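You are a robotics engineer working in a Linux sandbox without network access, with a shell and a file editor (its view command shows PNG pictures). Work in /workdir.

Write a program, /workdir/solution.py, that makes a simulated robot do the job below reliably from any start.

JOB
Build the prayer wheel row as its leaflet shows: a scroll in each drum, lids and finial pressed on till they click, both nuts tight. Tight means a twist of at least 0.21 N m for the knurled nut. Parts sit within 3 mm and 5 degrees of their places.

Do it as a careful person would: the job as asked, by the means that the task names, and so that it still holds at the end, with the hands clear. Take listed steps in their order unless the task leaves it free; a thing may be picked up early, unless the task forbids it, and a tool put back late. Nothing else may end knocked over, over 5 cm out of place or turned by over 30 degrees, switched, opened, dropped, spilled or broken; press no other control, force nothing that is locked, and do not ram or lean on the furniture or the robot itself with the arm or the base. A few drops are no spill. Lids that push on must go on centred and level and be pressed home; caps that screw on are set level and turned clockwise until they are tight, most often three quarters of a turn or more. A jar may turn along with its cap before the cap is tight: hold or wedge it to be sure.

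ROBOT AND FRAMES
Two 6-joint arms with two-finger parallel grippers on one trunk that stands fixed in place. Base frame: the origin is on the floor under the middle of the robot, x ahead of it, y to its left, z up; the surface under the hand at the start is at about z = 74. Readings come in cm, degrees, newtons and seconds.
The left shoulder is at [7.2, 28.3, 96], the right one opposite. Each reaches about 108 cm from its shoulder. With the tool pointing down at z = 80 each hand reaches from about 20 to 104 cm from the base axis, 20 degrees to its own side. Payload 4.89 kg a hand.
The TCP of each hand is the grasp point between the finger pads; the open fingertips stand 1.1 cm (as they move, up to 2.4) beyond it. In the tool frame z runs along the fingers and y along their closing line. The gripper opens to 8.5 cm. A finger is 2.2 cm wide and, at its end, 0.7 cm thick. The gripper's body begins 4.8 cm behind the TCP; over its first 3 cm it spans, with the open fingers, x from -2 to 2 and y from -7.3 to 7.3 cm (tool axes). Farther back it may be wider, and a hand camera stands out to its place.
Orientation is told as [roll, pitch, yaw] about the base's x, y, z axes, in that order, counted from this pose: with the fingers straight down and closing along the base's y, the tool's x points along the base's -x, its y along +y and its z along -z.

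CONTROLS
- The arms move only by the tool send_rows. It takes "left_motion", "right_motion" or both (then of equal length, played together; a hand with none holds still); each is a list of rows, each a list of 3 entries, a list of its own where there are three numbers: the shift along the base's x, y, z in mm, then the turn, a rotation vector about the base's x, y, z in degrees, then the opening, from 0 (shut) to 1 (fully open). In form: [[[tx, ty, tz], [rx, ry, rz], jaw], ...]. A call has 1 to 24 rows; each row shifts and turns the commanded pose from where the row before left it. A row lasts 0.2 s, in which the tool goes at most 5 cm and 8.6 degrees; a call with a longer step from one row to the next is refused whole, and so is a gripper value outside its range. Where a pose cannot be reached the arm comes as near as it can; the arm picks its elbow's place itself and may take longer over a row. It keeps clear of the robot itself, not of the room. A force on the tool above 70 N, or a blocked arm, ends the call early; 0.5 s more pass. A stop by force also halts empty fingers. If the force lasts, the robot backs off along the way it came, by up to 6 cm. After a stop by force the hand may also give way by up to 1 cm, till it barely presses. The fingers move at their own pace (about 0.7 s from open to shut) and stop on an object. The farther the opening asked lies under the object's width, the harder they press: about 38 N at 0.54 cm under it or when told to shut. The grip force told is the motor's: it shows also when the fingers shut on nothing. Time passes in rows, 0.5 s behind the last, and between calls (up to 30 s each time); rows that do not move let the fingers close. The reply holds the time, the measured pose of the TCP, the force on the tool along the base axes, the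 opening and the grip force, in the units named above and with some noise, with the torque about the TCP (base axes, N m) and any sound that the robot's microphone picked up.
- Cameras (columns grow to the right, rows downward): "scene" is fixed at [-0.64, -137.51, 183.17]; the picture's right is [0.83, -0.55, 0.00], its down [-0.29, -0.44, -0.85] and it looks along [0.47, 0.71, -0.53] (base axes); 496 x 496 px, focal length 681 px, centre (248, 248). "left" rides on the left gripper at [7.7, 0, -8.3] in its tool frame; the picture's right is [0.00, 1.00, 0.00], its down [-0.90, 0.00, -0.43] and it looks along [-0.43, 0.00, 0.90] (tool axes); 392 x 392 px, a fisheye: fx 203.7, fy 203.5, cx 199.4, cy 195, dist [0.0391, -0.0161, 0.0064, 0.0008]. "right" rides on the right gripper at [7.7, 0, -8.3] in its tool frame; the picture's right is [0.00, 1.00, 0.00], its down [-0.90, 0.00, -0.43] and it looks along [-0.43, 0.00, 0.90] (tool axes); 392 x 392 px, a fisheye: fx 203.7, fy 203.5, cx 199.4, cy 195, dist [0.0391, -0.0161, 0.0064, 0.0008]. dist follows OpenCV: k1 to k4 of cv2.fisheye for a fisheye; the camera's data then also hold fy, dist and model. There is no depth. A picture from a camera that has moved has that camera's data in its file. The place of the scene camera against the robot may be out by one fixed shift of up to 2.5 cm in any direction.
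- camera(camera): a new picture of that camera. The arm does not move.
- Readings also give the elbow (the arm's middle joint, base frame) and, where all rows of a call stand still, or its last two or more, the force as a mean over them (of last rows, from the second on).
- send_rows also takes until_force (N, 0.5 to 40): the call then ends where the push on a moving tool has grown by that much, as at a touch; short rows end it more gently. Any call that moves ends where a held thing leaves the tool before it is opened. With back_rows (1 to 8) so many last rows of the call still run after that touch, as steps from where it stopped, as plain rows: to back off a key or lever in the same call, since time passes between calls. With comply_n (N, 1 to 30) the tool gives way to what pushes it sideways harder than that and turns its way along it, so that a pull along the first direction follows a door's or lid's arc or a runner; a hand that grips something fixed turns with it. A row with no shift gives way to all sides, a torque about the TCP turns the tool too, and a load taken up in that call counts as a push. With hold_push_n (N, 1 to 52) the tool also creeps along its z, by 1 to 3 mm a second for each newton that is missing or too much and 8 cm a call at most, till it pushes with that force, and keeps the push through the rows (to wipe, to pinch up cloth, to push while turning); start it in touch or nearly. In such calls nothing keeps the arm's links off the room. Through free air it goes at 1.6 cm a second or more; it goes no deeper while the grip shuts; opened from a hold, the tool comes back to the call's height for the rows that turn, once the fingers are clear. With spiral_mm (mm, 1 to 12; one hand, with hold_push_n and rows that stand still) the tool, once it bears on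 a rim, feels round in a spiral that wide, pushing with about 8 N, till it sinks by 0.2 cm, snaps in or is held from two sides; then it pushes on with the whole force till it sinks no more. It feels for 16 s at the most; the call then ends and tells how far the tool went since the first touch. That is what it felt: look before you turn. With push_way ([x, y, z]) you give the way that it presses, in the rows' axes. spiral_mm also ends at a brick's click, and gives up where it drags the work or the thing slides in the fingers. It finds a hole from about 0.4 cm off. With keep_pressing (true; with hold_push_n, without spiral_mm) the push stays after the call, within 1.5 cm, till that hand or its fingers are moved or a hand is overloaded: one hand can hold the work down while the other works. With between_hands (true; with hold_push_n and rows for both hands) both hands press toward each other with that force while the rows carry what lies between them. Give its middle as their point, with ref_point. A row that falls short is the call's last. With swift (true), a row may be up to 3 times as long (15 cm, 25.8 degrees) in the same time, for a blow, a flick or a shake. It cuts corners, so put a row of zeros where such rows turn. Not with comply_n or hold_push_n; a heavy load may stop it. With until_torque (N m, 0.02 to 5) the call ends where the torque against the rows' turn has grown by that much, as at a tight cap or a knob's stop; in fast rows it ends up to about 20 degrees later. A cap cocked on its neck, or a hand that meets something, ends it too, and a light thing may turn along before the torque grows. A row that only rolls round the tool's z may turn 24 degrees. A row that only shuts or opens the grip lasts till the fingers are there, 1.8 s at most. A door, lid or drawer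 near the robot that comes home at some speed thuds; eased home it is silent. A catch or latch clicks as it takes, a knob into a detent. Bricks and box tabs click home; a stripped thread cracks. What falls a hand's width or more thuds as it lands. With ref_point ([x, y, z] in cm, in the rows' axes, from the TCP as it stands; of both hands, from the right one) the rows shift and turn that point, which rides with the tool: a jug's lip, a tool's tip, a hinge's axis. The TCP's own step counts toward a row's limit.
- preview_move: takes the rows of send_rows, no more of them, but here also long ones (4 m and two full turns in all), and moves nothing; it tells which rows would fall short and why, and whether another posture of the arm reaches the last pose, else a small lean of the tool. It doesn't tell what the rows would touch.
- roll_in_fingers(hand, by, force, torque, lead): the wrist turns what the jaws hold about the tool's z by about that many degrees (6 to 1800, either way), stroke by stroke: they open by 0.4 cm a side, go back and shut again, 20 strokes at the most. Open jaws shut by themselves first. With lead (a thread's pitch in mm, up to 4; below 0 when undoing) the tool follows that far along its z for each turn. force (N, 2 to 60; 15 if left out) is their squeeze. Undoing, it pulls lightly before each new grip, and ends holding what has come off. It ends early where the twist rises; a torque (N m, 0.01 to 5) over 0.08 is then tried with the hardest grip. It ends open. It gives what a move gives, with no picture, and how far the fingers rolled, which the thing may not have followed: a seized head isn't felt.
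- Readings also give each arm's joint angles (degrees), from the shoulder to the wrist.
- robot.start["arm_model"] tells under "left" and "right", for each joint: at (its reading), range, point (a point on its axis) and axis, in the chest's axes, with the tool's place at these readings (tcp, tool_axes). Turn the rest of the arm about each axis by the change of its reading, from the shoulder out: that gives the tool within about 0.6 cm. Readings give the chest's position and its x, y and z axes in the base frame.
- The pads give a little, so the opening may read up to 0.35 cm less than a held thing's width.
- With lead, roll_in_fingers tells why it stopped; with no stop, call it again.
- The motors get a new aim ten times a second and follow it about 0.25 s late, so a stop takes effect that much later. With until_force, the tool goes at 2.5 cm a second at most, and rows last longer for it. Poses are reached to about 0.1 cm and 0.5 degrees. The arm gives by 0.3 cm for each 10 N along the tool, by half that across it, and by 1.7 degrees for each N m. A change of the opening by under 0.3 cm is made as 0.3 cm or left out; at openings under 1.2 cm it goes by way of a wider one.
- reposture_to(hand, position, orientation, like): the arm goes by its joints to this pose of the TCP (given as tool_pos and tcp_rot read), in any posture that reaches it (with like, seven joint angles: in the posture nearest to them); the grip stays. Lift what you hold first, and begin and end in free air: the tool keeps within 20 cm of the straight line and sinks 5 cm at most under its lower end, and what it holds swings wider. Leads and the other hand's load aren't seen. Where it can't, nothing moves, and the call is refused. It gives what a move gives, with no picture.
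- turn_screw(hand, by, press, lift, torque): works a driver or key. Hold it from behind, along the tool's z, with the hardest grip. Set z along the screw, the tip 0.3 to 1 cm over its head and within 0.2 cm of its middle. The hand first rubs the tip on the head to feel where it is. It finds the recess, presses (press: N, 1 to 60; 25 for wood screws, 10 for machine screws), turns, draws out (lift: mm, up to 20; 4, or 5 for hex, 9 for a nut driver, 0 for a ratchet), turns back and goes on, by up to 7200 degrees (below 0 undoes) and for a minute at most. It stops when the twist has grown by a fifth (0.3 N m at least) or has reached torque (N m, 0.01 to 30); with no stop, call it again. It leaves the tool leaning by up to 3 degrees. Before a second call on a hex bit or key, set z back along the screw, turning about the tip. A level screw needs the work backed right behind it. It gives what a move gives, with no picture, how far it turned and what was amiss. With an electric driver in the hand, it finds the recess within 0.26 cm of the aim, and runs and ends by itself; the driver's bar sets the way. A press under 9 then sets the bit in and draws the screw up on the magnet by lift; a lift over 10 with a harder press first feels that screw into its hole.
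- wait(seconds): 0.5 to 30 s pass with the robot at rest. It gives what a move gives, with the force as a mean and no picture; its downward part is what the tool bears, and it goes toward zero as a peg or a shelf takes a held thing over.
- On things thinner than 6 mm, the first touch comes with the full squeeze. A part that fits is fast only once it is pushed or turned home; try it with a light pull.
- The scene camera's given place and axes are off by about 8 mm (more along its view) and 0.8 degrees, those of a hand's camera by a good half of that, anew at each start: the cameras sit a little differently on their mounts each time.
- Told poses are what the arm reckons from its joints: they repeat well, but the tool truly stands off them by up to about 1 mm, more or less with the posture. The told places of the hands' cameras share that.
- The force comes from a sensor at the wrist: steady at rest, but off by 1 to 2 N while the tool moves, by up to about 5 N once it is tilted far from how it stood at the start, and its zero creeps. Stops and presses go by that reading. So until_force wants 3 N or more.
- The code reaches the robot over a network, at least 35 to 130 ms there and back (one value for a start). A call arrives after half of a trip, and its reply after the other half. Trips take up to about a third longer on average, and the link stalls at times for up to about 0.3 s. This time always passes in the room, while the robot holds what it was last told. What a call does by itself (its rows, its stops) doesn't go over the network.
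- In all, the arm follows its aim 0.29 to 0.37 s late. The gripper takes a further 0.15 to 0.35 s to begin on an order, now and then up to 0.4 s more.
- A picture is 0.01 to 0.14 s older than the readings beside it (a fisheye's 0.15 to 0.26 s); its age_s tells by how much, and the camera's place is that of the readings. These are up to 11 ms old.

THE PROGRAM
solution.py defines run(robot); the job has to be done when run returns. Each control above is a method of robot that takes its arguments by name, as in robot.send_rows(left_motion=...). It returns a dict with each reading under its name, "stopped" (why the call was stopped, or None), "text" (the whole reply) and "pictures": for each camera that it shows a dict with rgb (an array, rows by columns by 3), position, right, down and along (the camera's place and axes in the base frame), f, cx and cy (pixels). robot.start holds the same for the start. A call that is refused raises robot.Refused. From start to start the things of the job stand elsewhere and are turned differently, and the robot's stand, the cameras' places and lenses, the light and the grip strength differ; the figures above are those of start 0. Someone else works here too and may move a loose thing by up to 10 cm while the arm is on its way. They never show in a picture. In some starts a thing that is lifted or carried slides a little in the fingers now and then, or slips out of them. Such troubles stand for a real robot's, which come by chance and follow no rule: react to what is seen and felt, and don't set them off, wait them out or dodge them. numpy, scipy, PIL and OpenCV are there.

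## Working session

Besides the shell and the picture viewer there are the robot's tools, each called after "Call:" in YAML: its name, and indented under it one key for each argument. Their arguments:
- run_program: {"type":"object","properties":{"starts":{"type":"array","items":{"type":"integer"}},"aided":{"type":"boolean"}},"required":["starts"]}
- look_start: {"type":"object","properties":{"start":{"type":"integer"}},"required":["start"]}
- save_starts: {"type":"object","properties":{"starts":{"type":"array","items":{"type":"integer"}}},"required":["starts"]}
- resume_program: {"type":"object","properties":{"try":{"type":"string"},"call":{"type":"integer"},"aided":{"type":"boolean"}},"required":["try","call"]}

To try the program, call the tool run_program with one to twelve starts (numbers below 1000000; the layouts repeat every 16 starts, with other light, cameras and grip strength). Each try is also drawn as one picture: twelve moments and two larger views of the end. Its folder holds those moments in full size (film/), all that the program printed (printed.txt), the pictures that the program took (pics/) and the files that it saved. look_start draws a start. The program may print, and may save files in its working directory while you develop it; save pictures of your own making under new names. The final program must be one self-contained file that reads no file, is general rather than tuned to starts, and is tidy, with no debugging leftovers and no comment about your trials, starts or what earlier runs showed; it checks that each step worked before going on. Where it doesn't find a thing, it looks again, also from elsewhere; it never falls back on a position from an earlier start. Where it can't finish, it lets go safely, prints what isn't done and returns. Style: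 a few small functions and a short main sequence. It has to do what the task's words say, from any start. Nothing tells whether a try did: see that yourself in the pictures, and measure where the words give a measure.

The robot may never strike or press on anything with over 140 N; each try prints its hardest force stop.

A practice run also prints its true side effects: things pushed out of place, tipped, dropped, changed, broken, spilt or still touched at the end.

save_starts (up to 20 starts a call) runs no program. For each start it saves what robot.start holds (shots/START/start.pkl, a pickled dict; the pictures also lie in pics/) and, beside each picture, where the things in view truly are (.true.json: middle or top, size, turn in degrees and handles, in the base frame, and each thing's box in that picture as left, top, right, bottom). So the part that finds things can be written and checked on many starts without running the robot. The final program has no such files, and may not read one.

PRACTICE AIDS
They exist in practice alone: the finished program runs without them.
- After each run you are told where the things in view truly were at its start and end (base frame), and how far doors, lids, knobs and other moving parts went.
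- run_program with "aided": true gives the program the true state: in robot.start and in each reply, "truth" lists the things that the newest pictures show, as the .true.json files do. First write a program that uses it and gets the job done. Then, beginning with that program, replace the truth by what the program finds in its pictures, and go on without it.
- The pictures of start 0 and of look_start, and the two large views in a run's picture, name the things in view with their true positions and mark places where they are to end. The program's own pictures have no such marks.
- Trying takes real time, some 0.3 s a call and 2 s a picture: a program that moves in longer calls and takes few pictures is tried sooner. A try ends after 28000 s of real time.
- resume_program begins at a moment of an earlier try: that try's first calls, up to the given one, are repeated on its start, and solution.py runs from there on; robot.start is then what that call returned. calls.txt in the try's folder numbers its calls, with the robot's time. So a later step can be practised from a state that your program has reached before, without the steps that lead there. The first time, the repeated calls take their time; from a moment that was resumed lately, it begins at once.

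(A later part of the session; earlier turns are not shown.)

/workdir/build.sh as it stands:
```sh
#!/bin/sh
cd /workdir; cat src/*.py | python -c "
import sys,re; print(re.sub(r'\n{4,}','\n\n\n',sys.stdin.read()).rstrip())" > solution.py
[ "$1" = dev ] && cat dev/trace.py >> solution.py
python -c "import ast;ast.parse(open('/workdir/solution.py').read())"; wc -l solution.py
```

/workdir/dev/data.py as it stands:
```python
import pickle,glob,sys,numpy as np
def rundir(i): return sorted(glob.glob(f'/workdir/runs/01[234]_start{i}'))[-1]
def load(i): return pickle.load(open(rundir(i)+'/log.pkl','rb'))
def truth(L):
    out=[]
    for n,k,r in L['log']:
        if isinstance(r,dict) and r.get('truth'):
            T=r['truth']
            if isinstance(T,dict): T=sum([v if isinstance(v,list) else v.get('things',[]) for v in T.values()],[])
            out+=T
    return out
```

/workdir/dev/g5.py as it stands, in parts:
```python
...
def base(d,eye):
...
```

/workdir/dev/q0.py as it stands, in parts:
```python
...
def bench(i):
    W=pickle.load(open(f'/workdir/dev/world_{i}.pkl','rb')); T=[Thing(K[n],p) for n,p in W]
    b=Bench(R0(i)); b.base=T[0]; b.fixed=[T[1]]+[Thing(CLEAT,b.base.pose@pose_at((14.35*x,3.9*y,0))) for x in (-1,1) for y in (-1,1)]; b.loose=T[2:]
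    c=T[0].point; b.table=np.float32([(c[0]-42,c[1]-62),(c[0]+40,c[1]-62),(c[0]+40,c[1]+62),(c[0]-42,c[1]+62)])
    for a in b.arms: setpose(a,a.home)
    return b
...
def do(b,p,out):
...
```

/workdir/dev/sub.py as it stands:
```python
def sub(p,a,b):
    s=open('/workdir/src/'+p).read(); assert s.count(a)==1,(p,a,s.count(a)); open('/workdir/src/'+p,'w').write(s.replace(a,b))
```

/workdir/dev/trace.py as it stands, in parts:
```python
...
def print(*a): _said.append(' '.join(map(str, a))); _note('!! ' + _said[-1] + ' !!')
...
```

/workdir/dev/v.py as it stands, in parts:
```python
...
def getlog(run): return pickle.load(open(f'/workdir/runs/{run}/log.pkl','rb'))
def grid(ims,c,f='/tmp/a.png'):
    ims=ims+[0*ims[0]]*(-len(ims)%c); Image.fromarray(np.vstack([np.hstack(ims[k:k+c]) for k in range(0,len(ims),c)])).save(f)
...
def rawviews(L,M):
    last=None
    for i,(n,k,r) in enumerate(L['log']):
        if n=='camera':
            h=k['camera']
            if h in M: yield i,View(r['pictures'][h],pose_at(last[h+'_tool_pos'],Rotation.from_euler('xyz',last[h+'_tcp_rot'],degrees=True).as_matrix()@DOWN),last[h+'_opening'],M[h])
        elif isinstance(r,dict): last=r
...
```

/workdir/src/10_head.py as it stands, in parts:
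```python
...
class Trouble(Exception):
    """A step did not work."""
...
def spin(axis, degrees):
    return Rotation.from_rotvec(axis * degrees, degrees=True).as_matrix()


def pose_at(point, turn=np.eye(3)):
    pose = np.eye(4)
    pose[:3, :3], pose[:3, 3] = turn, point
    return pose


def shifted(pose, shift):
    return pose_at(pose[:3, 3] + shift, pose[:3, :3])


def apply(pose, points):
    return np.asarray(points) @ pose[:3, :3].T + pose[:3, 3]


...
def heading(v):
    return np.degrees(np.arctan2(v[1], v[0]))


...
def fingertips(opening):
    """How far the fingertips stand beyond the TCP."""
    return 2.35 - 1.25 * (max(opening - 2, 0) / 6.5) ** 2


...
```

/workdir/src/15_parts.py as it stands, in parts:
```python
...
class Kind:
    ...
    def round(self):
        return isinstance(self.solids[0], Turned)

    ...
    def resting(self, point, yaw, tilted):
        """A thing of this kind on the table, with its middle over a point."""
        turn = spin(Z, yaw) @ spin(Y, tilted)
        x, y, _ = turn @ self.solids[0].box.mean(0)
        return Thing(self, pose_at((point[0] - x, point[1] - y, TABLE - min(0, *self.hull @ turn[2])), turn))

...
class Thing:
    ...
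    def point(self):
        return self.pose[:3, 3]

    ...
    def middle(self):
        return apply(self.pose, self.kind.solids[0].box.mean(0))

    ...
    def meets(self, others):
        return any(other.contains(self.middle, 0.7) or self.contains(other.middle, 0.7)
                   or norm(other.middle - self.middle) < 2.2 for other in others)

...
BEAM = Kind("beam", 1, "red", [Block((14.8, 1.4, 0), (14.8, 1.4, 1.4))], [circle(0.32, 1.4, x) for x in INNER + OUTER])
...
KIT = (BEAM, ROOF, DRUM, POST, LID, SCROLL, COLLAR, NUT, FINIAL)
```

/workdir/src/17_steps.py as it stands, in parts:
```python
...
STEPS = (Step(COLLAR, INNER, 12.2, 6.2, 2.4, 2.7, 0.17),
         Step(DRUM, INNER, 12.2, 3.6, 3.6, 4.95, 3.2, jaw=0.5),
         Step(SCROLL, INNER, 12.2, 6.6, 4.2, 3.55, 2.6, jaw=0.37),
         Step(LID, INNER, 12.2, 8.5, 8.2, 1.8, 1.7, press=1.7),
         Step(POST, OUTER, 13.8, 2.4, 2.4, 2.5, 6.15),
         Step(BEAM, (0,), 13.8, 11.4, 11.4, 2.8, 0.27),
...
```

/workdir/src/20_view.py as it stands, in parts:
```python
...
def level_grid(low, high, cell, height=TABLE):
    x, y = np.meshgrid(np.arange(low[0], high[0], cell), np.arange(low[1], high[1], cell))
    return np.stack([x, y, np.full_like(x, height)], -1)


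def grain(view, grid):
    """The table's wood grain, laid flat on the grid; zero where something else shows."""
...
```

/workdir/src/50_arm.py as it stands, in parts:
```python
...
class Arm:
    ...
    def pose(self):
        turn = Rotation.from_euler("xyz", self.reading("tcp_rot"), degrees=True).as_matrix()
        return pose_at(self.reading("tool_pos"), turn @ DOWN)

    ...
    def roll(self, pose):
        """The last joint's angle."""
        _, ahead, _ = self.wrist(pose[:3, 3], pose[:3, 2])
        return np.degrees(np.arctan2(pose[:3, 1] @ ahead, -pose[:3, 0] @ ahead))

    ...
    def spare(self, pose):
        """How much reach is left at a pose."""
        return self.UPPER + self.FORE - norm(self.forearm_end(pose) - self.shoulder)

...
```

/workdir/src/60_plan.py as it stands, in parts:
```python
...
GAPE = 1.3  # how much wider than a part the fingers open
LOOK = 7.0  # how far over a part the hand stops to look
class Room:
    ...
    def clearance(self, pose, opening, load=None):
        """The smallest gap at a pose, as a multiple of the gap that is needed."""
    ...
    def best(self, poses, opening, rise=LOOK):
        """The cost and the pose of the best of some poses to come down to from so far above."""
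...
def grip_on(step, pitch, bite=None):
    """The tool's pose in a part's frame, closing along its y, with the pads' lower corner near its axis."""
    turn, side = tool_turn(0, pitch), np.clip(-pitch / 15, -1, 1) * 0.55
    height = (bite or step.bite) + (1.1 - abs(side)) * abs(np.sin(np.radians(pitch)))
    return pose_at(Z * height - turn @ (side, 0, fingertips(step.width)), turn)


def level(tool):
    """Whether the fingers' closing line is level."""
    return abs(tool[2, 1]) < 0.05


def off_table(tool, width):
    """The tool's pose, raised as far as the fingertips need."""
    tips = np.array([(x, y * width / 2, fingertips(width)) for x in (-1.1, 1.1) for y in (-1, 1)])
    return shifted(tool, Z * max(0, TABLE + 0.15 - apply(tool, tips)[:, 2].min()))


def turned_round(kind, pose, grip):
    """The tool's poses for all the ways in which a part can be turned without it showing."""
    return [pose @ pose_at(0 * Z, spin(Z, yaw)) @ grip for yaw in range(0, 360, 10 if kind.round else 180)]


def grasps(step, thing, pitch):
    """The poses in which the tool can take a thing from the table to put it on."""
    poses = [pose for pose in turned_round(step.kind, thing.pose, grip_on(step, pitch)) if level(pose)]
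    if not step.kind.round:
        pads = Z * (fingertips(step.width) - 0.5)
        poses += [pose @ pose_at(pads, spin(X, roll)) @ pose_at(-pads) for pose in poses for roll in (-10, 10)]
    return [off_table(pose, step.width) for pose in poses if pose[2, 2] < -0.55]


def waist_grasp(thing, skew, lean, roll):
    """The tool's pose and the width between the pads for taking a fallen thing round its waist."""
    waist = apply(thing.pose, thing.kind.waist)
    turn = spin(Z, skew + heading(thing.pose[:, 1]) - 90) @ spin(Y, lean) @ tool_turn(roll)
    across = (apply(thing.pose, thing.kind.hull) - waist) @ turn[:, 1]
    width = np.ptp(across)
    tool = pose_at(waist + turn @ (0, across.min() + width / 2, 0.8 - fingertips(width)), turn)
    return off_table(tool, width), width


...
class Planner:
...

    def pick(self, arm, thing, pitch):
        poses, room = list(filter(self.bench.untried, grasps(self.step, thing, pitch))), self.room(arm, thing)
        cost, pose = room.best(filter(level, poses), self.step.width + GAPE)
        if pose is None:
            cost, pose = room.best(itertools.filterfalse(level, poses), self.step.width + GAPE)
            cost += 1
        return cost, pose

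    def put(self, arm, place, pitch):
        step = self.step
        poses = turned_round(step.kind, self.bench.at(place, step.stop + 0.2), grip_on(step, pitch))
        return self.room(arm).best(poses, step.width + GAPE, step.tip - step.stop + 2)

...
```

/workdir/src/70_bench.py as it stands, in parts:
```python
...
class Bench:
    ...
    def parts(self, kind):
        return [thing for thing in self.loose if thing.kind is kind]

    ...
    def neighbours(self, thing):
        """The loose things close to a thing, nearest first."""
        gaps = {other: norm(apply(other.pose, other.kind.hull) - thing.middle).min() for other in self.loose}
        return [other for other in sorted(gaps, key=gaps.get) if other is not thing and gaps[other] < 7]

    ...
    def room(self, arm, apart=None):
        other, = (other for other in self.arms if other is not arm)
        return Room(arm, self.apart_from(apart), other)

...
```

```bash
cd /workdir/dev && cat > q5.py <<'E'
from q0 import *
EXT=dict(beam=(-28,-36,17,-7),roof=(-29,-51,7,-20),drum=(-30,-1,31,54),post=(-23,-54,29,3),lid=(-29,-10,26,55),scroll=(-30,0,28,50),collar=(-29,-29,15,24),nut=(-27,-48,24,-5),finial=(-25,-41,14,17))
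def shuffled(seed):
    rng=np.random.default_rng(seed); b=bench(int(rng.integers(16))); c=b.base.point; b.loose=[]
    for k in KIT:
        for _ in range(k.count):
            while True:
                e=EXT[k.name]; p=c[:2]+rng.uniform(e[:2],e[2:])
                if p[0]>100 and rng.random()<0.6: continue
                t=k.resting(p,rng.uniform(0,360),k.tilts[0])
                if b.room(b.arms[0]).tree.query(apply(t.pose,k.skin))[0].min()>1.5 and not t.meets(b.things) and (abs(p[1]-b.fixed[0].point[1])>25 or p[0]<b.fixed[0].point[0]-15): break
            b.loose.append(t)
    return b
if __name__=='__main__':
  for seed in range(int(sys.argv[1]),int(sys.argv[2])):
    b=shuffled(seed); t0=time.time(); out=[]; ok='ok'
    try:
      for st,f in [(STEPS[-1],plan_to_lay_out)]+[(s,plan_to_build) for s in STEPS]:
        for n in range(12):
            p=f(b,st)
            if p is None: break
            do(b,p,out)
        else: raise Trouble('loop')
    except Trouble as e: ok=f'TROUBLE {e} {[t.middle[:2].round().tolist() for t in b.parts(st.kind)]} base {b.base.point[:2].round()} '+' '.join(out[-3:])
    print(seed,round(time.time()-t0),sum('*' in o for o in out),ok,flush=True)
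E
export OMP_NUM_THREADS=1; (timeout 570 python q5.py 0 30 > /tmp/o1 2>&1 & timeout 570 python q5.py 30 60 > /tmp/o2 2>&1; wait); cat /tmp/o1 /tmp/o2 | grep -c ok; cat /tmp/o1 /tmp/o2 | grep -v ' ok'
```

```text
59
8 8 0 TROUBLE no beam can be reached [[99.0, -19.0]] base [83.  8.] lidL0 posR0 posL16
```

```bash
cd /workdir/dev && cat > q6.py <<'E'
from q5 import *
b=shuffled(8); t=b.parts(BEAM)[0]; st=STEPS[5]; print(heading(t.pose[:,0]),[(o.kind.name,o.middle[:2].round()) for o in b.neighbours(t)])
for a in b.arms[1:]:
  R=b.room(a,t)
  for lean in (0,16,32,-16,-32,48,-48):
    print(lean,[(round(float(a.spare(shifted(p,Z*LOOK))),1),round(a.roll(p)),round(float(R.clearance(p,st.width+GAPE)),1)) for p in grasps(st,t,lean)])
E
OMP_NUM_THREADS=1 python q6.py
```

```text
-76.1223831047896 []
0 [(-4.5, 82, 8.3), (-4.5, -98, 8.3), (0.1, 82, 7.1), (-9.4, 83, 7.0), (-9.4, -97, 7.0), (0.1, -98, 7.1)]
16 [(-4.7, 78, 8.3), (-4.6, -94, 7.9), (0.0, 80, 7.2), (-9.7, 76, 7.2), (-9.5, -91, 5.1), (-0.1, -97, 7.2)]
32 [(-5.3, 72, 7.6), (-5.1, -90, 4.9), (-0.4, 77, 6.6), (-10.4, 67, 6.6), (-9.9, -84, 2.6), (-0.6, -96, 2.9)]
-16 [(-4.6, 86, 7.9), (-4.7, -102, 8.3), (-0.1, 83, 7.2), (-9.5, 89, 5.1), (-9.7, -104, 7.2), (0.0, -100, 7.2)]
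-32 [(-5.1, 90, 4.9), (-5.3, -108, 5.7), (-0.6, 84, 2.9), (-9.9, 96, 2.6), (-10.4, -113, 5.6), (-0.4, -103, 5.6)]
48 [(-6.5, 63, 6.1), (-5.8, -84, 0.9), (-1.3, 71, 5.3), (-11.8, 56, 5.3), (-10.8, -74, 0.5), (-1.3, -96, -1.8)]
-48 [(-5.8, 96, 0.1), (-6.5, -117, 0.1), (-1.3, 84, -1.8), (-10.8, 106, 0.0), (-11.8, -124, 0.0), (-1.3, -109, 0.0)]
```

```bash
cd /workdir/dev && python - <<'E'
from sub import sub
s=open('/workdir/src/60_plan.py').read()
a=s.index('def grasps'); b=s.index('def waist_grasp')
s=s[:a]+'''def grasps(step, thing, pitch, roll):
    """The poses in which the tool can take a thing from the table to put it on, rolled about its pads."""
    pads = Z * (fingertips(step.width) - 0.5)
    return [off_table(pose @ pose_at(pads, spin(X, roll)) @ pose_at(-pads), step.width)
            for pose in turned_round(step.kind, thing.pose, grip_on(step, pitch))
            if abs(pose[2, 1]) < 0.05 and pose[2, 2] < -0.55]


'''+s[b:]
a=s.index('def level(tool)'); b=s.index('def off_table')
s=s[:a]+s[b:]
a=s.index('    def pick(self'); b=s.index('    def put(self')
s=s[:a]+'''    def pick(self, arm, thing, pitch):
        for roll in (0,) if self.kind.round else (0, 10, -10, 16, -16):
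            poses = filter(self.bench.untried, grasps(self.step, thing, pitch, roll))
            cost, pose = self.room(arm, thing).best(poses, self.step.width + GAPE)
            if pose is not None:
                return cost + (roll / 10) ** 2, pose
        return np.inf, None

'''+s[b:]
open('/workdir/src/60_plan.py','w').write(s)
E
export OMP_NUM_THREADS=1; (python q5.py 8 9; python q0.py 0 1 2 3 4 5 6) > /tmp/o1 2>&1 & python q0.py 7 8 9 10 11 12 13 14 15 > /tmp/o2 2>&1; wait; cat /tmp/o1 /tmp/o2 | grep -oE '^[0-9]+ |(bea|roo)[^ ]*|TROUBLE.*|Error.*| ok' | tr '\n' ' '; cd ..; ./build.sh dev; rm -f runs/021_*/pics/*
```

```text
8   ok 0  rooR0v 1  rooR16v 2  rooR16v 3  beaR10 rooR0v 4  5  rooR16v 6  7  rooR8 8  rooR0v 9  rooR0v 10  rooR0v 11  beaL8 rooR16v 12  rooR0v 13  rooR8v 14  beaR16 rooL0v 15  rooR0v 1481 solution.py
```

Call:
run_program:
  starts: [65,67,69,74,75,79,85,90,91,95,96,98]

```text
start 65: the program ran to its end; ended at 1435 s after 507 calls; force stops 0; side effects: none; picture: runs/022_start65/film.png
truly, at the start (base frame, cm): bearing collar middle [95.6, 7.9, 74.6], turned -105.0 degrees; copper drum middle [93.9, 23.0, 76.6], turned -116.0 degrees; prayer scroll middle [68.3, 38.4, 75.9], turned -170.0 degrees; bearing collar middle [69.6, -2.0, 74.6], turned 88.0 degrees; copper drum middle [58.5, 15.1, 76.6], turned 49.0 degrees; prayer scroll middle [111.2, 44.8, 75.9], turned 100.0 degrees; bearing collar middle [77.9, 29.0, 74.6], turned -3.0 degrees; copper drum middle [92.6, 44.0, 76.6], turned -102.0 degrees; prayer scroll middle [86.1, 28.7, 75.9], turned -153.0 degrees; turned post middle [86.1, -24.2, 78.5], turned -113.0 degrees; turned post middle [97.1, -4.5, 78.5], turned -26.0 degrees; top beam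 middle [64.6, -21.8, 75.1], turned -176.0 degrees; ridged roof middle [78.9, -43.1, 76.2], turned -145.0 degrees; drum lid middle [95.1, 32.0, 75.4], turned 70.0 degrees; drum lid middle [74.6, 60.0, 75.4], turned 80.0 degrees; drum lid middle [84.7, 62.5, 75.4], turned 54.0 degrees
truly, at the end (base frame, cm): copper drum middle [83.1, 0.9, 80.2], turned -137.0 degrees; copper drum middle [83.0, 8.0, 80.2], turned 20.0 degrees; copper drum middle [83.0, 15.0, 80.2], turned -150.0 degrees; turned post middle [83.1, -4.8, 80.9], turned -52.0 degrees; turned post middle [83.1, 20.8, 80.9], turned 0.0 degrees; top beam middle [83.1, 8.0, 86.5], turned 90.0 degrees; ridged roof middle [83.1, 8.0, 89.0], turned -90.0 degrees; drum lid middle [83.1, 0.9, 83.6], turned 48.0 degrees; drum lid middle [83.0, 15.0, 83.6], turned 46.0 degrees; drum lid middle [83.0, 8.0, 83.6], turned 13.0 degrees; knurled nut middle [83.0, -4.8, 88.0], turned -106.0 degrees; knurled nut middle [83.0, 20.8, 88.0], turned 89.0 degrees; roof finial middle [83.1, 8.0, 92.1], turned 114.0 degrees
1 mishaps; ['The prayer wheel row is built.'] end t=1434.9 calls=508 cpu=68 mem=384

start 67: the program ran to its end; ended at 1548 s after 518 calls; force stops 0; side effects: none; picture: runs/022_start67/film.png
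truly, at the start (base frame, cm): bearing collar middle [67.2, -7.8, 74.6], turned 152.0 degrees; copper drum middle [63.1, 21.0, 76.6], turned -73.0 degrees; prayer scroll middle [93.5, 7.1, 75.9], turned -44.0 degrees; bearing collar middle [66.9, -17.0, 74.6], turned 152.0 degrees; copper drum middle [92.2, 17.0, 76.6], turned -155.0 degrees; prayer scroll middle [93.3, 27.5, 75.9], turned 14.0 degrees; bearing collar middle [65.6, -25.4, 74.6], turned 13.0 degrees; copper drum middle [91.9, 44.2, 76.6], turned 95.0 degrees; prayer scroll middle [65.1, 34.5, 75.9], turned 147.0 degrees; turned post middle [59.6, -30.5, 78.5], turned -151.0 degrees; turned post middle [65.4, -30.3, 78.5], turned -175.0 degrees; top beam middle [100.3, -30.7, 75.1], turned -87.0 degrees; ridged roof middle [87.6, -30.0, 76.2], turned -86.0 degrees; drum lid middle [80.9, 37.4, 75.4], turned -176.0 degrees; drum lid middle [68.9, 1.0, 75.4], turned -135.0 degrees; drum lid middle [78.1, 22.3, 75.4], turned 72.0 degrees
truly, at the end (base frame, cm): copper drum middle [82.9, 5.1, 80.2], turned -103.0 degrees; copper drum middle [82.9, -8.9, 80.2], turned 175.0 degrees; copper drum middle [82.9, -2.0, 80.2], turned 40.0 degrees; turned post middle [82.8, -14.8, 80.9], turned -97.0 degrees; turned post middle [82.8, 10.9, 80.9], turned 166.0 degrees; top beam middle [82.8, -1.8, 86.5], turned -90.0 degrees; ridged roof middle [82.8, -1.8, 89.0], turned 90.0 degrees; drum lid middle [82.9, 5.1, 83.6], turned 154.0 degrees; drum lid middle [82.9, -8.9, 83.6], turned -137.0 degrees; drum lid middle [82.9, -2.0, 83.6], turned 57.0 degrees; knurled nut middle [82.9, -14.7, 88.0], turned 110.0 degrees; knurled nut middle [82.9, 10.9, 88.0], turned 119.0 degrees; roof finial middle [82.8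, -1.8, 92.1], turned -93.0 degrees
3 mishaps; ['The prayer wheel row is built.'] end t=1548.5 calls=519 cpu=60 mem=318

start 69: the program ran to its end; ended at 1393 s after 480 calls; force stops 0; side effects: none; picture: runs/022_start69/film.png
truly, at the start (base frame, cm): bearing collar middle [72.4, 30.0, 74.6], turned 60.0 degrees; copper drum middle [68.7, 42.9, 76.6], turned -9.0 degrees; prayer scroll middle [94.0, 24.4, 75.9], turned -118.0 degrees; bearing collar middle [74.4, -5.9, 74.6], turned -2.0 degrees; copper drum middle [53.9, 29.0, 76.6], turned -21.0 degrees; prayer scroll middle [71.4, 7.7, 75.9], turned 78.0 degrees; bearing collar middle [66.1, 22.2, 74.6], turned 152.0 degrees; copper drum middle [58.4, 20.1, 76.6], turned -19.0 degrees; prayer scroll middle [89.8, 50.0, 75.9], turned -77.0 degrees; turned post middle [69.4, 1.7, 78.5], turned -176.0 degrees; turned post middle [94.9, 9.3, 78.5], turned -110.0 degrees; top beam middle [62.9, -16.3, 75.1], turned -88.0 degrees; ridged roof middle [82.3, -26.5, 76.2], turned 124.0 degrees; drum lid middle [84.8, 27.3, 75.4], turned 91.0 degrees; drum lid middle [72.3, 59.8, 75.4], turned -41.0 degrees; drum lid middle [98.2, 43.5, 75.4], turned 89.0 degrees
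truly, at the end (base frame, cm): copper drum middle [83.0, 1.0, 80.2], turned -62.0 degrees; copper drum middle [83.0, 8.0, 80.2], turned -49.0 degrees; copper drum middle [83.0, 15.0, 80.2], turned -52.0 degrees; turned post middle [83.0, 20.9, 80.9], turned 143.0 degrees; turned post middle [83.0, -4.8, 80.9], turned -119.0 degrees; top beam middle [83.0, 8.0, 86.5], turned -90.0 degrees; ridged roof middle [83.0, 8.1, 89.0], turned -90.0 degrees; drum lid middle [83.0, 8.0, 83.6], turned 119.0 degrees; drum lid middle [83.0, 15.0, 83.6], turned -86.0 degrees; drum lid middle [83.0, 1.0, 83.6], turned 50.0 degrees; knurled nut middle [83.0, -4.7, 88.0], turned 76.0 degrees; knurled nut middle [83.0, 20.9, 88.0], turned 174.0 degrees; roof finial middle [83.0, 8.1, 92.1], turned -137.0 degrees
1 mishaps; ['The prayer wheel row is built.'] end t=1392.7 calls=481 cpu=52 mem=323

start 74: the program ran to its end; ended at 2013 s after 711 calls; force stops 0; side effects: none; picture: runs/022_start74/film.png
truly, at the start (base frame, cm): bearing collar middle [90.7, -10.1, 74.6], turned -91.0 degrees; copper drum middle [60.3, 5.5, 76.6], turned -177.0 degrees; prayer scroll middle [61.3, -6.5, 75.9], turned -24.0 degrees; bearing collar middle [71.7, 10.2, 74.6], turned -162.0 degrees; copper drum middle [96.9, 16.0, 76.6], turned 19.0 degrees; prayer scroll middle [87.2, 8.4, 75.9], turned 146.0 degrees; bearing collar middle [93.3, 8.5, 74.6], turned -116.0 degrees; copper drum middle [75.3, 38.5, 76.6], turned 98.0 degrees; prayer scroll middle [77.6, 16.2, 75.9], turned 30.0 degrees; turned post middle [92.1, -66.0, 78.5], turned 161.0 degrees; turned post middle [95.5, -44.6, 78.5], turned 75.0 degrees; top beam middle [62.8, -37.9, 75.1], turned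 -66.0 degrees; ridged roof middle [78.1, -41.3, 76.2], turned -90.0 degrees; drum lid middle [91.2, 37.3, 75.4], turned 92.0 degrees; drum lid middle [69.5, 20.0, 75.4], turned -23.0 degrees; drum lid middle [99.6, 32.7, 75.4], turned -143.0 degrees
truly, at the end (base frame, cm): copper drum middle [83.0, -12.1, 80.2], turned -176.0 degrees; copper drum middle [83.0, -19.0, 80.2], turned -87.0 degrees; copper drum middle [83.0, -5.0, 80.2], turned 27.0 degrees; turned post middle [82.9, -24.9, 80.9], turned -99.0 degrees; turned post middle [83.0, 0.8, 80.9], turned -172.0 degrees; top beam middle [82.9, -12.0, 86.5], turned 90.0 degrees; ridged roof middle [82.9, -12.0, 89.0], turned 91.0 degrees; drum lid middle [83.0, -5.0, 83.6], turned 48.0 degrees; drum lid middle [83.0, -19.0, 83.6], turned -68.0 degrees; drum lid middle [83.0, -12.1, 83.6], turned 168.0 degrees; knurled nut middle [83.0, 0.7, 88.0], turned 104.0 degrees; knurled nut middle [82.9, -24.9, 88.0], turned -22.0 degrees; roof finial middle [82.9, -12.0, 92.1], turned -93.0 degrees
6 mishaps; ['The prayer wheel row is built.'] end t=2012.5 calls=712 cpu=92 mem=332

start 75: the program ran to its end; ended at 1500 s after 506 calls; force stops 0; side effects: none; picture: runs/022_start75/film.png
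truly, at the start (base frame, cm): bearing collar middle [66.2, -14.4, 74.6], turned -59.0 degrees; copper drum middle [54.3, 33.2, 76.6], turned -154.0 degrees; prayer scroll middle [77.5, 29.0, 75.9], turned -79.0 degrees; bearing collar middle [79.9, -12.2, 74.6], turned -82.0 degrees; copper drum middle [84.4, 27.5, 76.6], turned -91.0 degrees; prayer scroll middle [70.5, 44.5, 75.9], turned -101.0 degrees; bearing collar middle [68.2, 8.1, 74.6], turned -161.0 degrees; copper drum middle [80.9, 54.6, 76.6], turned -123.0 degrees; prayer scroll middle [108.2, 40.7, 75.9], turned 79.0 degrees; turned post middle [64.2, 1.2, 78.5], turned -84.0 degrees; turned post middle [105.4, -32.2, 78.5], turned -122.0 degrees; top beam middle [72.9, -21.5, 75.1], turned -90.0 degrees; ridged roof middle [86.6, -33.6, 76.2], turned 65.0 degrees; drum lid middle [57.2, 21.2, 75.4], turned 84.0 degrees; drum lid middle [92.0, 15.6, 75.4], turned 9.0 degrees; drum lid middle [92.3, 35.6, 75.4], turned -15.0 degrees
truly, at the end (base frame, cm): bearing collar middle [82.9, 8.0, 77.0], turned -33.0 degrees; copper drum middle [82.9, 8.1, 80.2], turned 166.0 degrees; bearing collar middle [82.9, 1.0, 77.0], turned 7.0 degrees; copper drum middle [82.9, 1.1, 80.2], turned -146.0 degrees; bearing collar middle [82.9, 15.0, 77.0], turned 161.0 degrees; copper drum middle [83.0, 15.0, 80.2], turned -176.0 degrees; turned post middle [82.8, 20.8, 80.9], turned -128.0 degrees; turned post middle [82.9, -4.8, 80.9], turned -52.0 degrees; top beam middle [83.0, 8.1, 86.5], turned -90.0 degrees; ridged roof middle [83.0, 8.1, 89.0], turned 90.0 degrees; drum lid middle [83.0, 15.0, 83.6], turned 92.0 degrees; drum lid middle [82.9, 1.1, 83.6], turned 120.0 degrees; drum lid middle [82.9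, 8.1, 83.6], turned -33.0 degrees; knurled nut middle [83.0, -4.8, 88.0], turned -94.0 degrees; knurled nut middle [82.9, 20.8, 88.0], turned -128.0 degrees; roof finial middle [83.0, 8.1, 92.1], turned -92.0 degrees
1 mishaps; ['The prayer wheel row is built.'] end t=1499.8 calls=507 cpu=65 mem=330

start 79: the program ran to its end; ended at 47 s after 24 calls; force stops 0; side effects: none; picture: runs/022_start79/film.png
truly, at the start (base frame, cm): bearing collar middle [44.2, -60.7, 74.6], turned -127.0 degrees; copper drum middle [68.5, -25.7, 76.6], turned 170.0 degrees; prayer scroll middle [82.6, -7.6, 75.9], turned -85.0 degrees; bearing collar middle [76.7, -62.9, 74.6], turned 14.0 degrees; copper drum middle [99.0, -9.2, 76.6], turned 123.0 degrees; prayer scroll middle [66.6, 0.3, 75.9], turned -154.0 degrees; bearing collar middle [55.5, -36.3, 74.6], turned 152.0 degrees; copper drum middle [37.9, -40.8, 76.6], turned 156.0 degrees; prayer scroll middle [58.9, -2.5, 75.9], turned -99.0 degrees; turned post middle [77.0, -84.7, 78.5], turned 156.0 degrees; turned post middle [83.0, -91.9, 78.5], turned 19.0 degrees; top beam middle [57.2, -74.8, 75.1], turned -92.0 degrees; ridged roof middle [64.8, -74.2, 76.2], turned -93.0 degrees; drum lid middle [59.6, -12.9, 75.4], turned -82.0 degrees; drum lid middle [79.8, -37.7, 75.4], turned -15.0 degrees; drum lid middle [53.9, -23.0, 75.4], turned 39.0 degrees
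truly, at the end (base frame, cm): bearing collar middle [44.2, -60.7, 74.6], turned -127.0 degrees; copper drum middle [68.5, -25.7, 76.6], turned 170.0 degrees; prayer scroll middle [82.6, -7.6, 75.9], turned -85.0 degrees; bearing collar middle [76.7, -62.9, 74.6], turned 14.0 degrees; copper drum middle [99.0, -9.2, 76.6], turned 123.0 degrees; prayer scroll middle [66.6, 0.3, 75.9], turned -154.0 degrees; bearing collar middle [55.5, -36.3, 74.6], turned 152.0 degrees; copper drum middle [37.9, -40.8, 76.6], turned 156.0 degrees; prayer scroll middle [58.9, -2.5, 75.9], turned -99.0 degrees; turned post middle [77.0, -84.7, 78.5], turned 156.0 degrees; turned post middle [83.0, -91.9, 78.5], turned 19.0 degrees; top beam middle [57.2, -74.8, 75.1], turned -92.0 degrees; ridged roof middle [64.8, -74.2, 76.2], turned -93.0 degrees; drum lid middle [59.6, -12.9, 75.4], turned -82.0 degrees; drum lid middle [79.8, -37.7, 75.4], turned -15.0 degrees; drum lid middle [53.9, -23.0, 75.4], turned 39.0 degrees
0 mishaps; ['Not done: 3 x collar not put on; 3 x drum not put on; 3 x scroll not put on; 3 x lid not put on; 2 x post not put on; 1 x beam not put on; 2 x nut not put on; 1 x roof not put on; 1 x finial not put on.'] end t=47.2 calls=25 cpu=6 mem=148

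start 85: the program ran to its end; ended at 78 s after 39 calls; force stops 0; side effects: none; picture: runs/022_start85/film.png
truly, at the start (base frame, cm): bearing collar middle [72.4, 30.0, 74.6], turned 60.0 degrees; copper drum middle [68.7, 42.9, 76.6], turned -9.0 degrees; prayer scroll middle [94.0, 24.4, 75.9], turned -118.0 degrees; bearing collar middle [74.4, -5.9, 74.6], turned -2.0 degrees; copper drum middle [53.9, 29.0, 76.6], turned -21.0 degrees; prayer scroll middle [71.4, 7.7, 75.9], turned 78.0 degrees; bearing collar middle [66.1, 22.2, 74.6], turned 152.0 degrees; copper drum middle [58.4, 20.1, 76.6], turned -19.0 degrees; prayer scroll middle [89.8, 50.0, 75.9], turned -77.0 degrees; turned post middle [69.4, 1.7, 78.5], turned -176.0 degrees; turned post middle [94.9, 9.3, 78.5], turned -110.0 degrees; top beam middle [62.9, -16.3, 75.1], turned -88.0 degrees; ridged roof middle [82.3, -26.5, 76.2], turned 124.0 degrees; drum lid middle [84.8, 27.3, 75.4], turned 91.0 degrees; drum lid middle [72.3, 59.8, 75.4], turned -41.0 degrees; drum lid middle [98.2, 43.5, 75.4], turned 89.0 degrees
truly, at the end (base frame, cm): bearing collar middle [72.4, 30.0, 74.6], turned 60.0 degrees; copper drum middle [68.7, 42.9, 76.6], turned -9.0 degrees; prayer scroll middle [94.0, 24.4, 75.9], turned -118.0 degrees; bearing collar middle [74.4, -5.9, 74.6], turned -2.0 degrees; copper drum middle [53.9, 29.0, 76.6], turned -21.0 degrees; prayer scroll middle [71.4, 7.7, 75.9], turned 78.0 degrees; bearing collar middle [66.1, 22.2, 74.6], turned 152.0 degrees; copper drum middle [58.4, 20.1, 76.6], turned -19.0 degrees; prayer scroll middle [89.8, 50.0, 75.9], turned -77.0 degrees; turned post middle [69.4, 1.7, 78.5], turned -176.0 degrees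; turned post middle [94.9, 9.3, 78.5], turned -110.0 degrees; top beam middle [62.9, -16.3, 75.1], turned -88.0 degrees; ridged roof middle [82.3, -26.5, 76.2], turned 124.0 degrees; drum lid middle [84.8, 27.3, 75.4], turned 91.0 degrees; drum lid middle [72.3, 59.8, 75.4], turned -41.0 degrees; drum lid middle [98.2, 43.5, 75.4], turned 89.0 degrees
0 mishaps; ['Not done: 3 x collar not put on; 3 x drum not put on; 3 x scroll not put on; 3 x lid not put on; 2 x post not put on; 1 x beam not put on; 2 x nut not put on; 1 x roof not put on; 1 x finial not put on.'] end t=77.6 calls=40 cpu=6 mem=151

start 90: the program ran to its end; ended at 1381 s after 467 calls; force stops 0; side effects: none; picture: runs/022_start90/film.png
truly, at the start (base frame, cm): bearing collar middle [90.7, -10.1, 74.6], turned -91.0 degrees; copper drum middle [60.4, 5.4, 76.6], turned -177.0 degrees; prayer scroll middle [61.3, -6.5, 75.9], turned -24.0 degrees; bearing collar middle [71.7, 10.1, 74.6], turned -162.0 degrees; copper drum middle [96.9, 16.0, 76.6], turned 19.0 degrees; prayer scroll middle [87.2, 8.4, 75.9], turned 146.0 degrees; bearing collar middle [93.3, 8.5, 74.6], turned -116.0 degrees; copper drum middle [75.4, 38.5, 76.6], turned 98.0 degrees; prayer scroll middle [77.6, 16.1, 75.9], turned 30.0 degrees; turned post middle [92.1, -66.1, 78.5], turned 161.0 degrees; turned post middle [95.5, -44.6, 78.5], turned 75.0 degrees; top beam middle [62.8, -37.9, 75.1], turned -66.0 degrees; ridged roof middle [78.0, -41.3, 76.2], turned -90.0 degrees; drum lid middle [91.2, 37.2, 75.4], turned 92.0 degrees; drum lid middle [69.5, 20.0, 75.4], turned -23.0 degrees; drum lid middle [99.6, 32.7, 75.4], turned -143.0 degrees
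truly, at the end (base frame, cm): copper drum middle [83.0, -12.0, 80.2], turned -176.0 degrees; copper drum middle [83.1, -18.9, 80.2], turned -36.0 degrees; copper drum middle [83.1, -4.9, 80.2], turned 25.0 degrees; turned post middle [83.0, -24.8, 80.9], turned -118.0 degrees; turned post middle [83.0, 0.8, 80.9], turned 146.0 degrees; top beam middle [83.1, -11.8, 86.5], turned 90.0 degrees; ridged roof middle [83.1, -11.8, 89.0], turned 90.0 degrees; drum lid middle [83.1, -4.9, 83.6], turned 43.0 degrees; drum lid middle [83.1, -18.9, 83.6], turned -64.0 degrees; drum lid middle [83.0, -12.0, 83.6], turned -175.0 degrees; knurled nut middle [83.1, 0.9, 88.0], turned 121.0 degrees; knurled nut middle [83.1, -24.7, 88.0], turned -21.0 degrees; roof finial middle [83.1, -11.8, 92.1], turned -95.0 degrees
0 mishaps; ['The prayer wheel row is built.'] end t=1381.0 calls=468 cpu=43 mem=319

start 91: the program ran to its end; ended at 1518 s after 526 calls; force stops 0; side effects: none; picture: runs/022_start91/film.png
truly, at the start (base frame, cm): bearing collar middle [66.2, -14.4, 74.6], turned -59.0 degrees; copper drum middle [54.3, 33.2, 76.6], turned -154.0 degrees; prayer scroll middle [77.5, 29.0, 75.9], turned -79.0 degrees; bearing collar middle [79.9, -12.3, 74.6], turned -82.0 degrees; copper drum middle [84.4, 27.4, 76.6], turned -91.0 degrees; prayer scroll middle [70.6, 44.4, 75.9], turned -101.0 degrees; bearing collar middle [68.2, 8.1, 74.6], turned -161.0 degrees; copper drum middle [80.9, 54.6, 76.6], turned -123.0 degrees; prayer scroll middle [108.2, 40.6, 75.9], turned 79.0 degrees; turned post middle [64.2, 1.2, 78.5], turned -84.0 degrees; turned post middle [105.4, -32.2, 78.5], turned -122.0 degrees; top beam middle [72.9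, -21.5, 75.1], turned -90.0 degrees; ridged roof middle [86.6, -33.6, 76.2], turned 65.0 degrees; drum lid middle [57.2, 21.2, 75.4], turned 84.0 degrees; drum lid middle [92.0, 15.5, 75.4], turned 9.0 degrees; drum lid middle [92.3, 35.6, 75.4], turned -15.0 degrees
truly, at the end (base frame, cm): copper drum middle [83.0, 7.9, 80.2], turned 166.0 degrees; copper drum middle [82.9, 0.9, 80.2], turned -161.0 degrees; copper drum middle [83.0, 14.9, 80.2], turned -173.0 degrees; turned post middle [82.9, 20.7, 80.9], turned -128.0 degrees; turned post middle [83.0, -4.9, 80.9], turned -52.0 degrees; top beam middle [83.0, 7.9, 86.5], turned -90.0 degrees; ridged roof middle [83.0, 7.9, 89.0], turned 90.0 degrees; drum lid middle [83.0, 14.9, 83.6], turned 93.0 degrees; drum lid middle [82.9, 0.9, 83.6], turned 120.0 degrees; drum lid middle [83.0, 7.9, 83.6], turned -33.0 degrees; knurled nut middle [82.9, 20.7, 88.0], turned -135.0 degrees; knurled nut middle [82.9, -4.9, 88.0], turned 45.0 degrees; roof finial middle [83.0, 7.9, 92.1], turned -88.0 degrees
3 mishaps; ['The prayer wheel row is built.'] end t=1517.9 calls=527 cpu=71 mem=320

start 95: the program ran to its end; ended at 1191 s after 413 calls; force stops 0; side effects: none; picture: runs/022_start95/film.png
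truly, at the start (base frame, cm): bearing collar middle [44.2, -60.7, 74.6], turned -127.0 degrees; copper drum middle [68.5, -25.7, 76.6], turned 170.0 degrees; prayer scroll middle [82.6, -7.6, 75.9], turned -85.0 degrees; bearing collar middle [76.7, -62.9, 74.6], turned 14.0 degrees; copper drum middle [99.0, -9.2, 76.6], turned 123.0 degrees; prayer scroll middle [66.6, 0.3, 75.9], turned -154.0 degrees; bearing collar middle [55.5, -36.3, 74.6], turned 152.0 degrees; copper drum middle [37.9, -40.8, 76.6], turned 156.0 degrees; prayer scroll middle [58.9, -2.5, 75.9], turned -99.0 degrees; turned post middle [77.0, -84.7, 78.5], turned 156.0 degrees; turned post middle [83.0, -91.9, 78.5], turned 19.0 degrees; top beam middle [57.2, -74.8, 75.1], turned -92.0 degrees; ridged roof middle [64.8, -74.2, 76.2], turned -93.0 degrees; drum lid middle [59.6, -12.9, 75.4], turned -82.0 degrees; drum lid middle [79.8, -37.7, 75.4], turned -15.0 degrees; drum lid middle [53.9, -23.0, 75.4], turned 39.0 degrees
truly, at the end (base frame, cm): bearing collar middle [68.0, -54.0, 77.0], turned -123.0 degrees; copper drum middle [68.1, -47.0, 80.2], turned 119.0 degrees; prayer scroll middle [68.0, -40.0, 80.1], turned -145.0 degrees; copper drum middle [68.0, -54.0, 80.2], turned 51.0 degrees; prayer scroll middle [68.1, -54.0, 80.1], turned 159.0 degrees; bearing collar middle [68.0, -47.0, 77.0], turned 143.0 degrees; copper drum middle [68.1, -40.0, 80.2], turned 115.0 degrees; prayer scroll middle [68.0, -46.9, 80.1], turned -147.0 degrees; turned post middle [68.0, -59.8, 80.9], turned 143.0 degrees; turned post middle [68.0, -34.2, 80.9], turned 127.0 degrees; top beam middle [68.1, -47.0, 86.5], turned -90.0 degrees; ridged roof middle [68.1, -47.0, 89.0], turned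 89.0 degrees; drum lid middle [68.1, -47.0, 83.6], turned -124.0 degrees; drum lid middle [68.0, -54.0, 83.6], turned 2.0 degrees; drum lid middle [68.1, -40.0, 83.6], turned 11.0 degrees; knurled nut middle [68.0, -59.8, 88.0], turned -41.0 degrees
0 mishaps; ['The prayer wheel row is built.'] end t=1190.6 calls=414 cpu=35 mem=295

start 96: the program ran to its end; ended at 1574 s after 519 calls; force stops 0; side effects: none; picture: runs/022_start96/film.png
truly, at the start (base frame, cm): bearing collar middle [83.1, 22.3, 74.6], turned 90.0 degrees; copper drum middle [67.7, 10.0, 76.6], turned -173.0 degrees; prayer scroll middle [70.1, 0.2, 75.9], turned 171.0 degrees; bearing collar middle [57.3, 16.8, 74.6], turned 70.0 degrees; copper drum middle [56.5, 32.0, 76.6], turned -101.0 degrees; prayer scroll middle [87.9, 32.5, 75.9], turned -80.0 degrees; bearing collar middle [75.1, -15.4, 74.6], turned -49.0 degrees; copper drum middle [80.8, 37.0, 76.6], turned 82.0 degrees; prayer scroll middle [91.0, 41.5, 75.9], turned 57.0 degrees; turned post middle [111.9, -32.2, 78.5], turned 88.0 degrees; turned post middle [92.8, -19.0, 78.5], turned -159.0 degrees; top beam middle [55.1, -8.7, 75.1], turned 125.0 degrees; ridged roof middle [87.8, -37.2, 76.2], turned -76.0 degrees; drum lid middle [93.9, -11.9, 75.4], turned 76.0 degrees; drum lid middle [97.6, 30.1, 75.4], turned -1.0 degrees; drum lid middle [101.9, 21.9, 75.4], turned -168.0 degrees
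truly, at the end (base frame, cm): copper drum middle [82.9, -8.9, 80.2], turned -163.0 degrees; copper drum middle [83.0, 5.1, 80.2], turned -142.0 degrees; copper drum middle [82.9, -1.9, 80.2], turned 33.0 degrees; turned post middle [82.9, 10.8, 80.9], turned 54.0 degrees; turned post middle [82.9, -14.7, 80.9], turned -109.0 degrees; top beam middle [83.0, -2.0, 86.5], turned -90.0 degrees; ridged roof middle [83.0, -2.0, 89.0], turned 90.0 degrees; drum lid middle [82.9, -8.9, 83.6], turned 43.0 degrees; drum lid middle [83.0, 5.1, 83.6], turned -22.0 degrees; drum lid middle [82.9, -1.9, 83.6], turned -177.0 degrees; knurled nut middle [82.9, -14.7, 88.0], turned 112.0 degrees; knurled nut middle [82.9, 10.9, 88.0], turned -22.0 degrees; roof finial middle [83.0, -2.0, 92.1], turned -129.0 degrees
1 mishaps; ['The prayer wheel row is built.'] end t=1574.0 calls=520 cpu=63 mem=334

start 98: the program ran to its end; ended at 1535 s after 547 calls; force stops 0; side effects: none; picture: runs/022_start98/film.png
truly, at the start (base frame, cm): bearing collar middle [66.7, 14.5, 74.6], turned 179.0 degrees; copper drum middle [90.0, 57.7, 76.6], turned -87.0 degrees; prayer scroll middle [94.0, 30.7, 75.9], turned -84.0 degrees; bearing collar middle [74.8, 21.9, 74.6], turned 42.0 degrees; copper drum middle [63.5, 27.2, 76.6], turned 102.0 degrees; prayer scroll middle [71.2, 37.2, 75.9], turned -79.0 degrees; bearing collar middle [63.4, 5.1, 74.6], turned 156.0 degrees; copper drum middle [61.4, 58.1, 76.6], turned 133.0 degrees; prayer scroll middle [90.1, 48.2, 75.9], turned 159.0 degrees; turned post middle [96.6, 8.0, 78.5], turned 168.0 degrees; turned post middle [94.2, -24.6, 78.5], turned 43.0 degrees; top beam middle [69.0, -23.1, 75.1],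 turned -93.0 degrees; ridged roof middle [82.4, -22.0, 76.2], turned -75.0 degrees; drum lid middle [83.2, 34.3, 75.4], turned -60.0 degrees; drum lid middle [79.9, 60.2, 75.4], turned -68.0 degrees; drum lid middle [67.3, 49.0, 75.4], turned 54.0 degrees
truly, at the end (base frame, cm): copper drum middle [83.1, 1.0, 80.2], turned -92.0 degrees; copper drum middle [83.0, 15.0, 80.2], turned 62.0 degrees; copper drum middle [83.0, 8.0, 80.2], turned 88.0 degrees; turned post middle [83.0, 20.7, 80.9], turned -122.0 degrees; turned post middle [83.0, -4.8, 80.9], turned 104.0 degrees; top beam middle [83.0, 8.0, 86.5], turned -90.0 degrees; ridged roof middle [83.0, 8.0, 89.0], turned -90.0 degrees; drum lid middle [83.1, 1.0, 83.6], turned -87.0 degrees; drum lid middle [83.0, 8.0, 83.6], turned -110.0 degrees; drum lid middle [83.0, 15.0, 83.6], turned 24.0 degrees; knurled nut middle [83.0, -4.8, 88.0], turned 70.0 degrees; knurled nut middle [83.0, 20.8, 88.0], turned 98.0 degrees; roof finial middle [83.0, 8.0, 92.1], turned -92.0 degrees
5 mishaps; ['The prayer wheel row is built.'] end t=1535.1 calls=548 cpu=54 mem=327
```

```bash
cd /workdir/runs; cut -c1-150 022_start79/trace.txt 022_start85/trace.txt; cd ../dev; cat > e5.py <<'E'
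from rp import *
ims=[]
for run,h in (('022_start79','left'),('022_start85','right')):
    L=getlog(run); V=[v for i,v in rawviews(L,{h:np.zeros(6)})]; print(run,len(V))
    mid=np.mean([v.tool[:3,3] for v in V],0); g=level_grid(mid[:2]-22,mid[:2]+22,0.1)
    ims+=[V[0].rgb,V[2].rgb,cv2.resize(np.uint8(np.dstack([np.clip(128+grain(V[2],g)*3000,0,255)]*3)),(392,392))]
grid(ims,3)
E
OMP_NUM_THREADS=1 python e5.py
```

```text
!! Giving up: the left camera could not be calibrated. !! !! Not done: 3 x collar not put on; 3 x drum not put on; 3 x scroll not put on; 3 x lid not 
end t=47.2 calls=25 cpu=6 mem=148 
!! Giving up: the right camera could not be calibrated. !! !! Not done: 3 x collar not put on; 3 x drum not put on; 3 x scroll not put on; 3 x lid not
end t=77.6 calls=40 cpu=6 mem=151 
022_start79 10
022_start85 10
```

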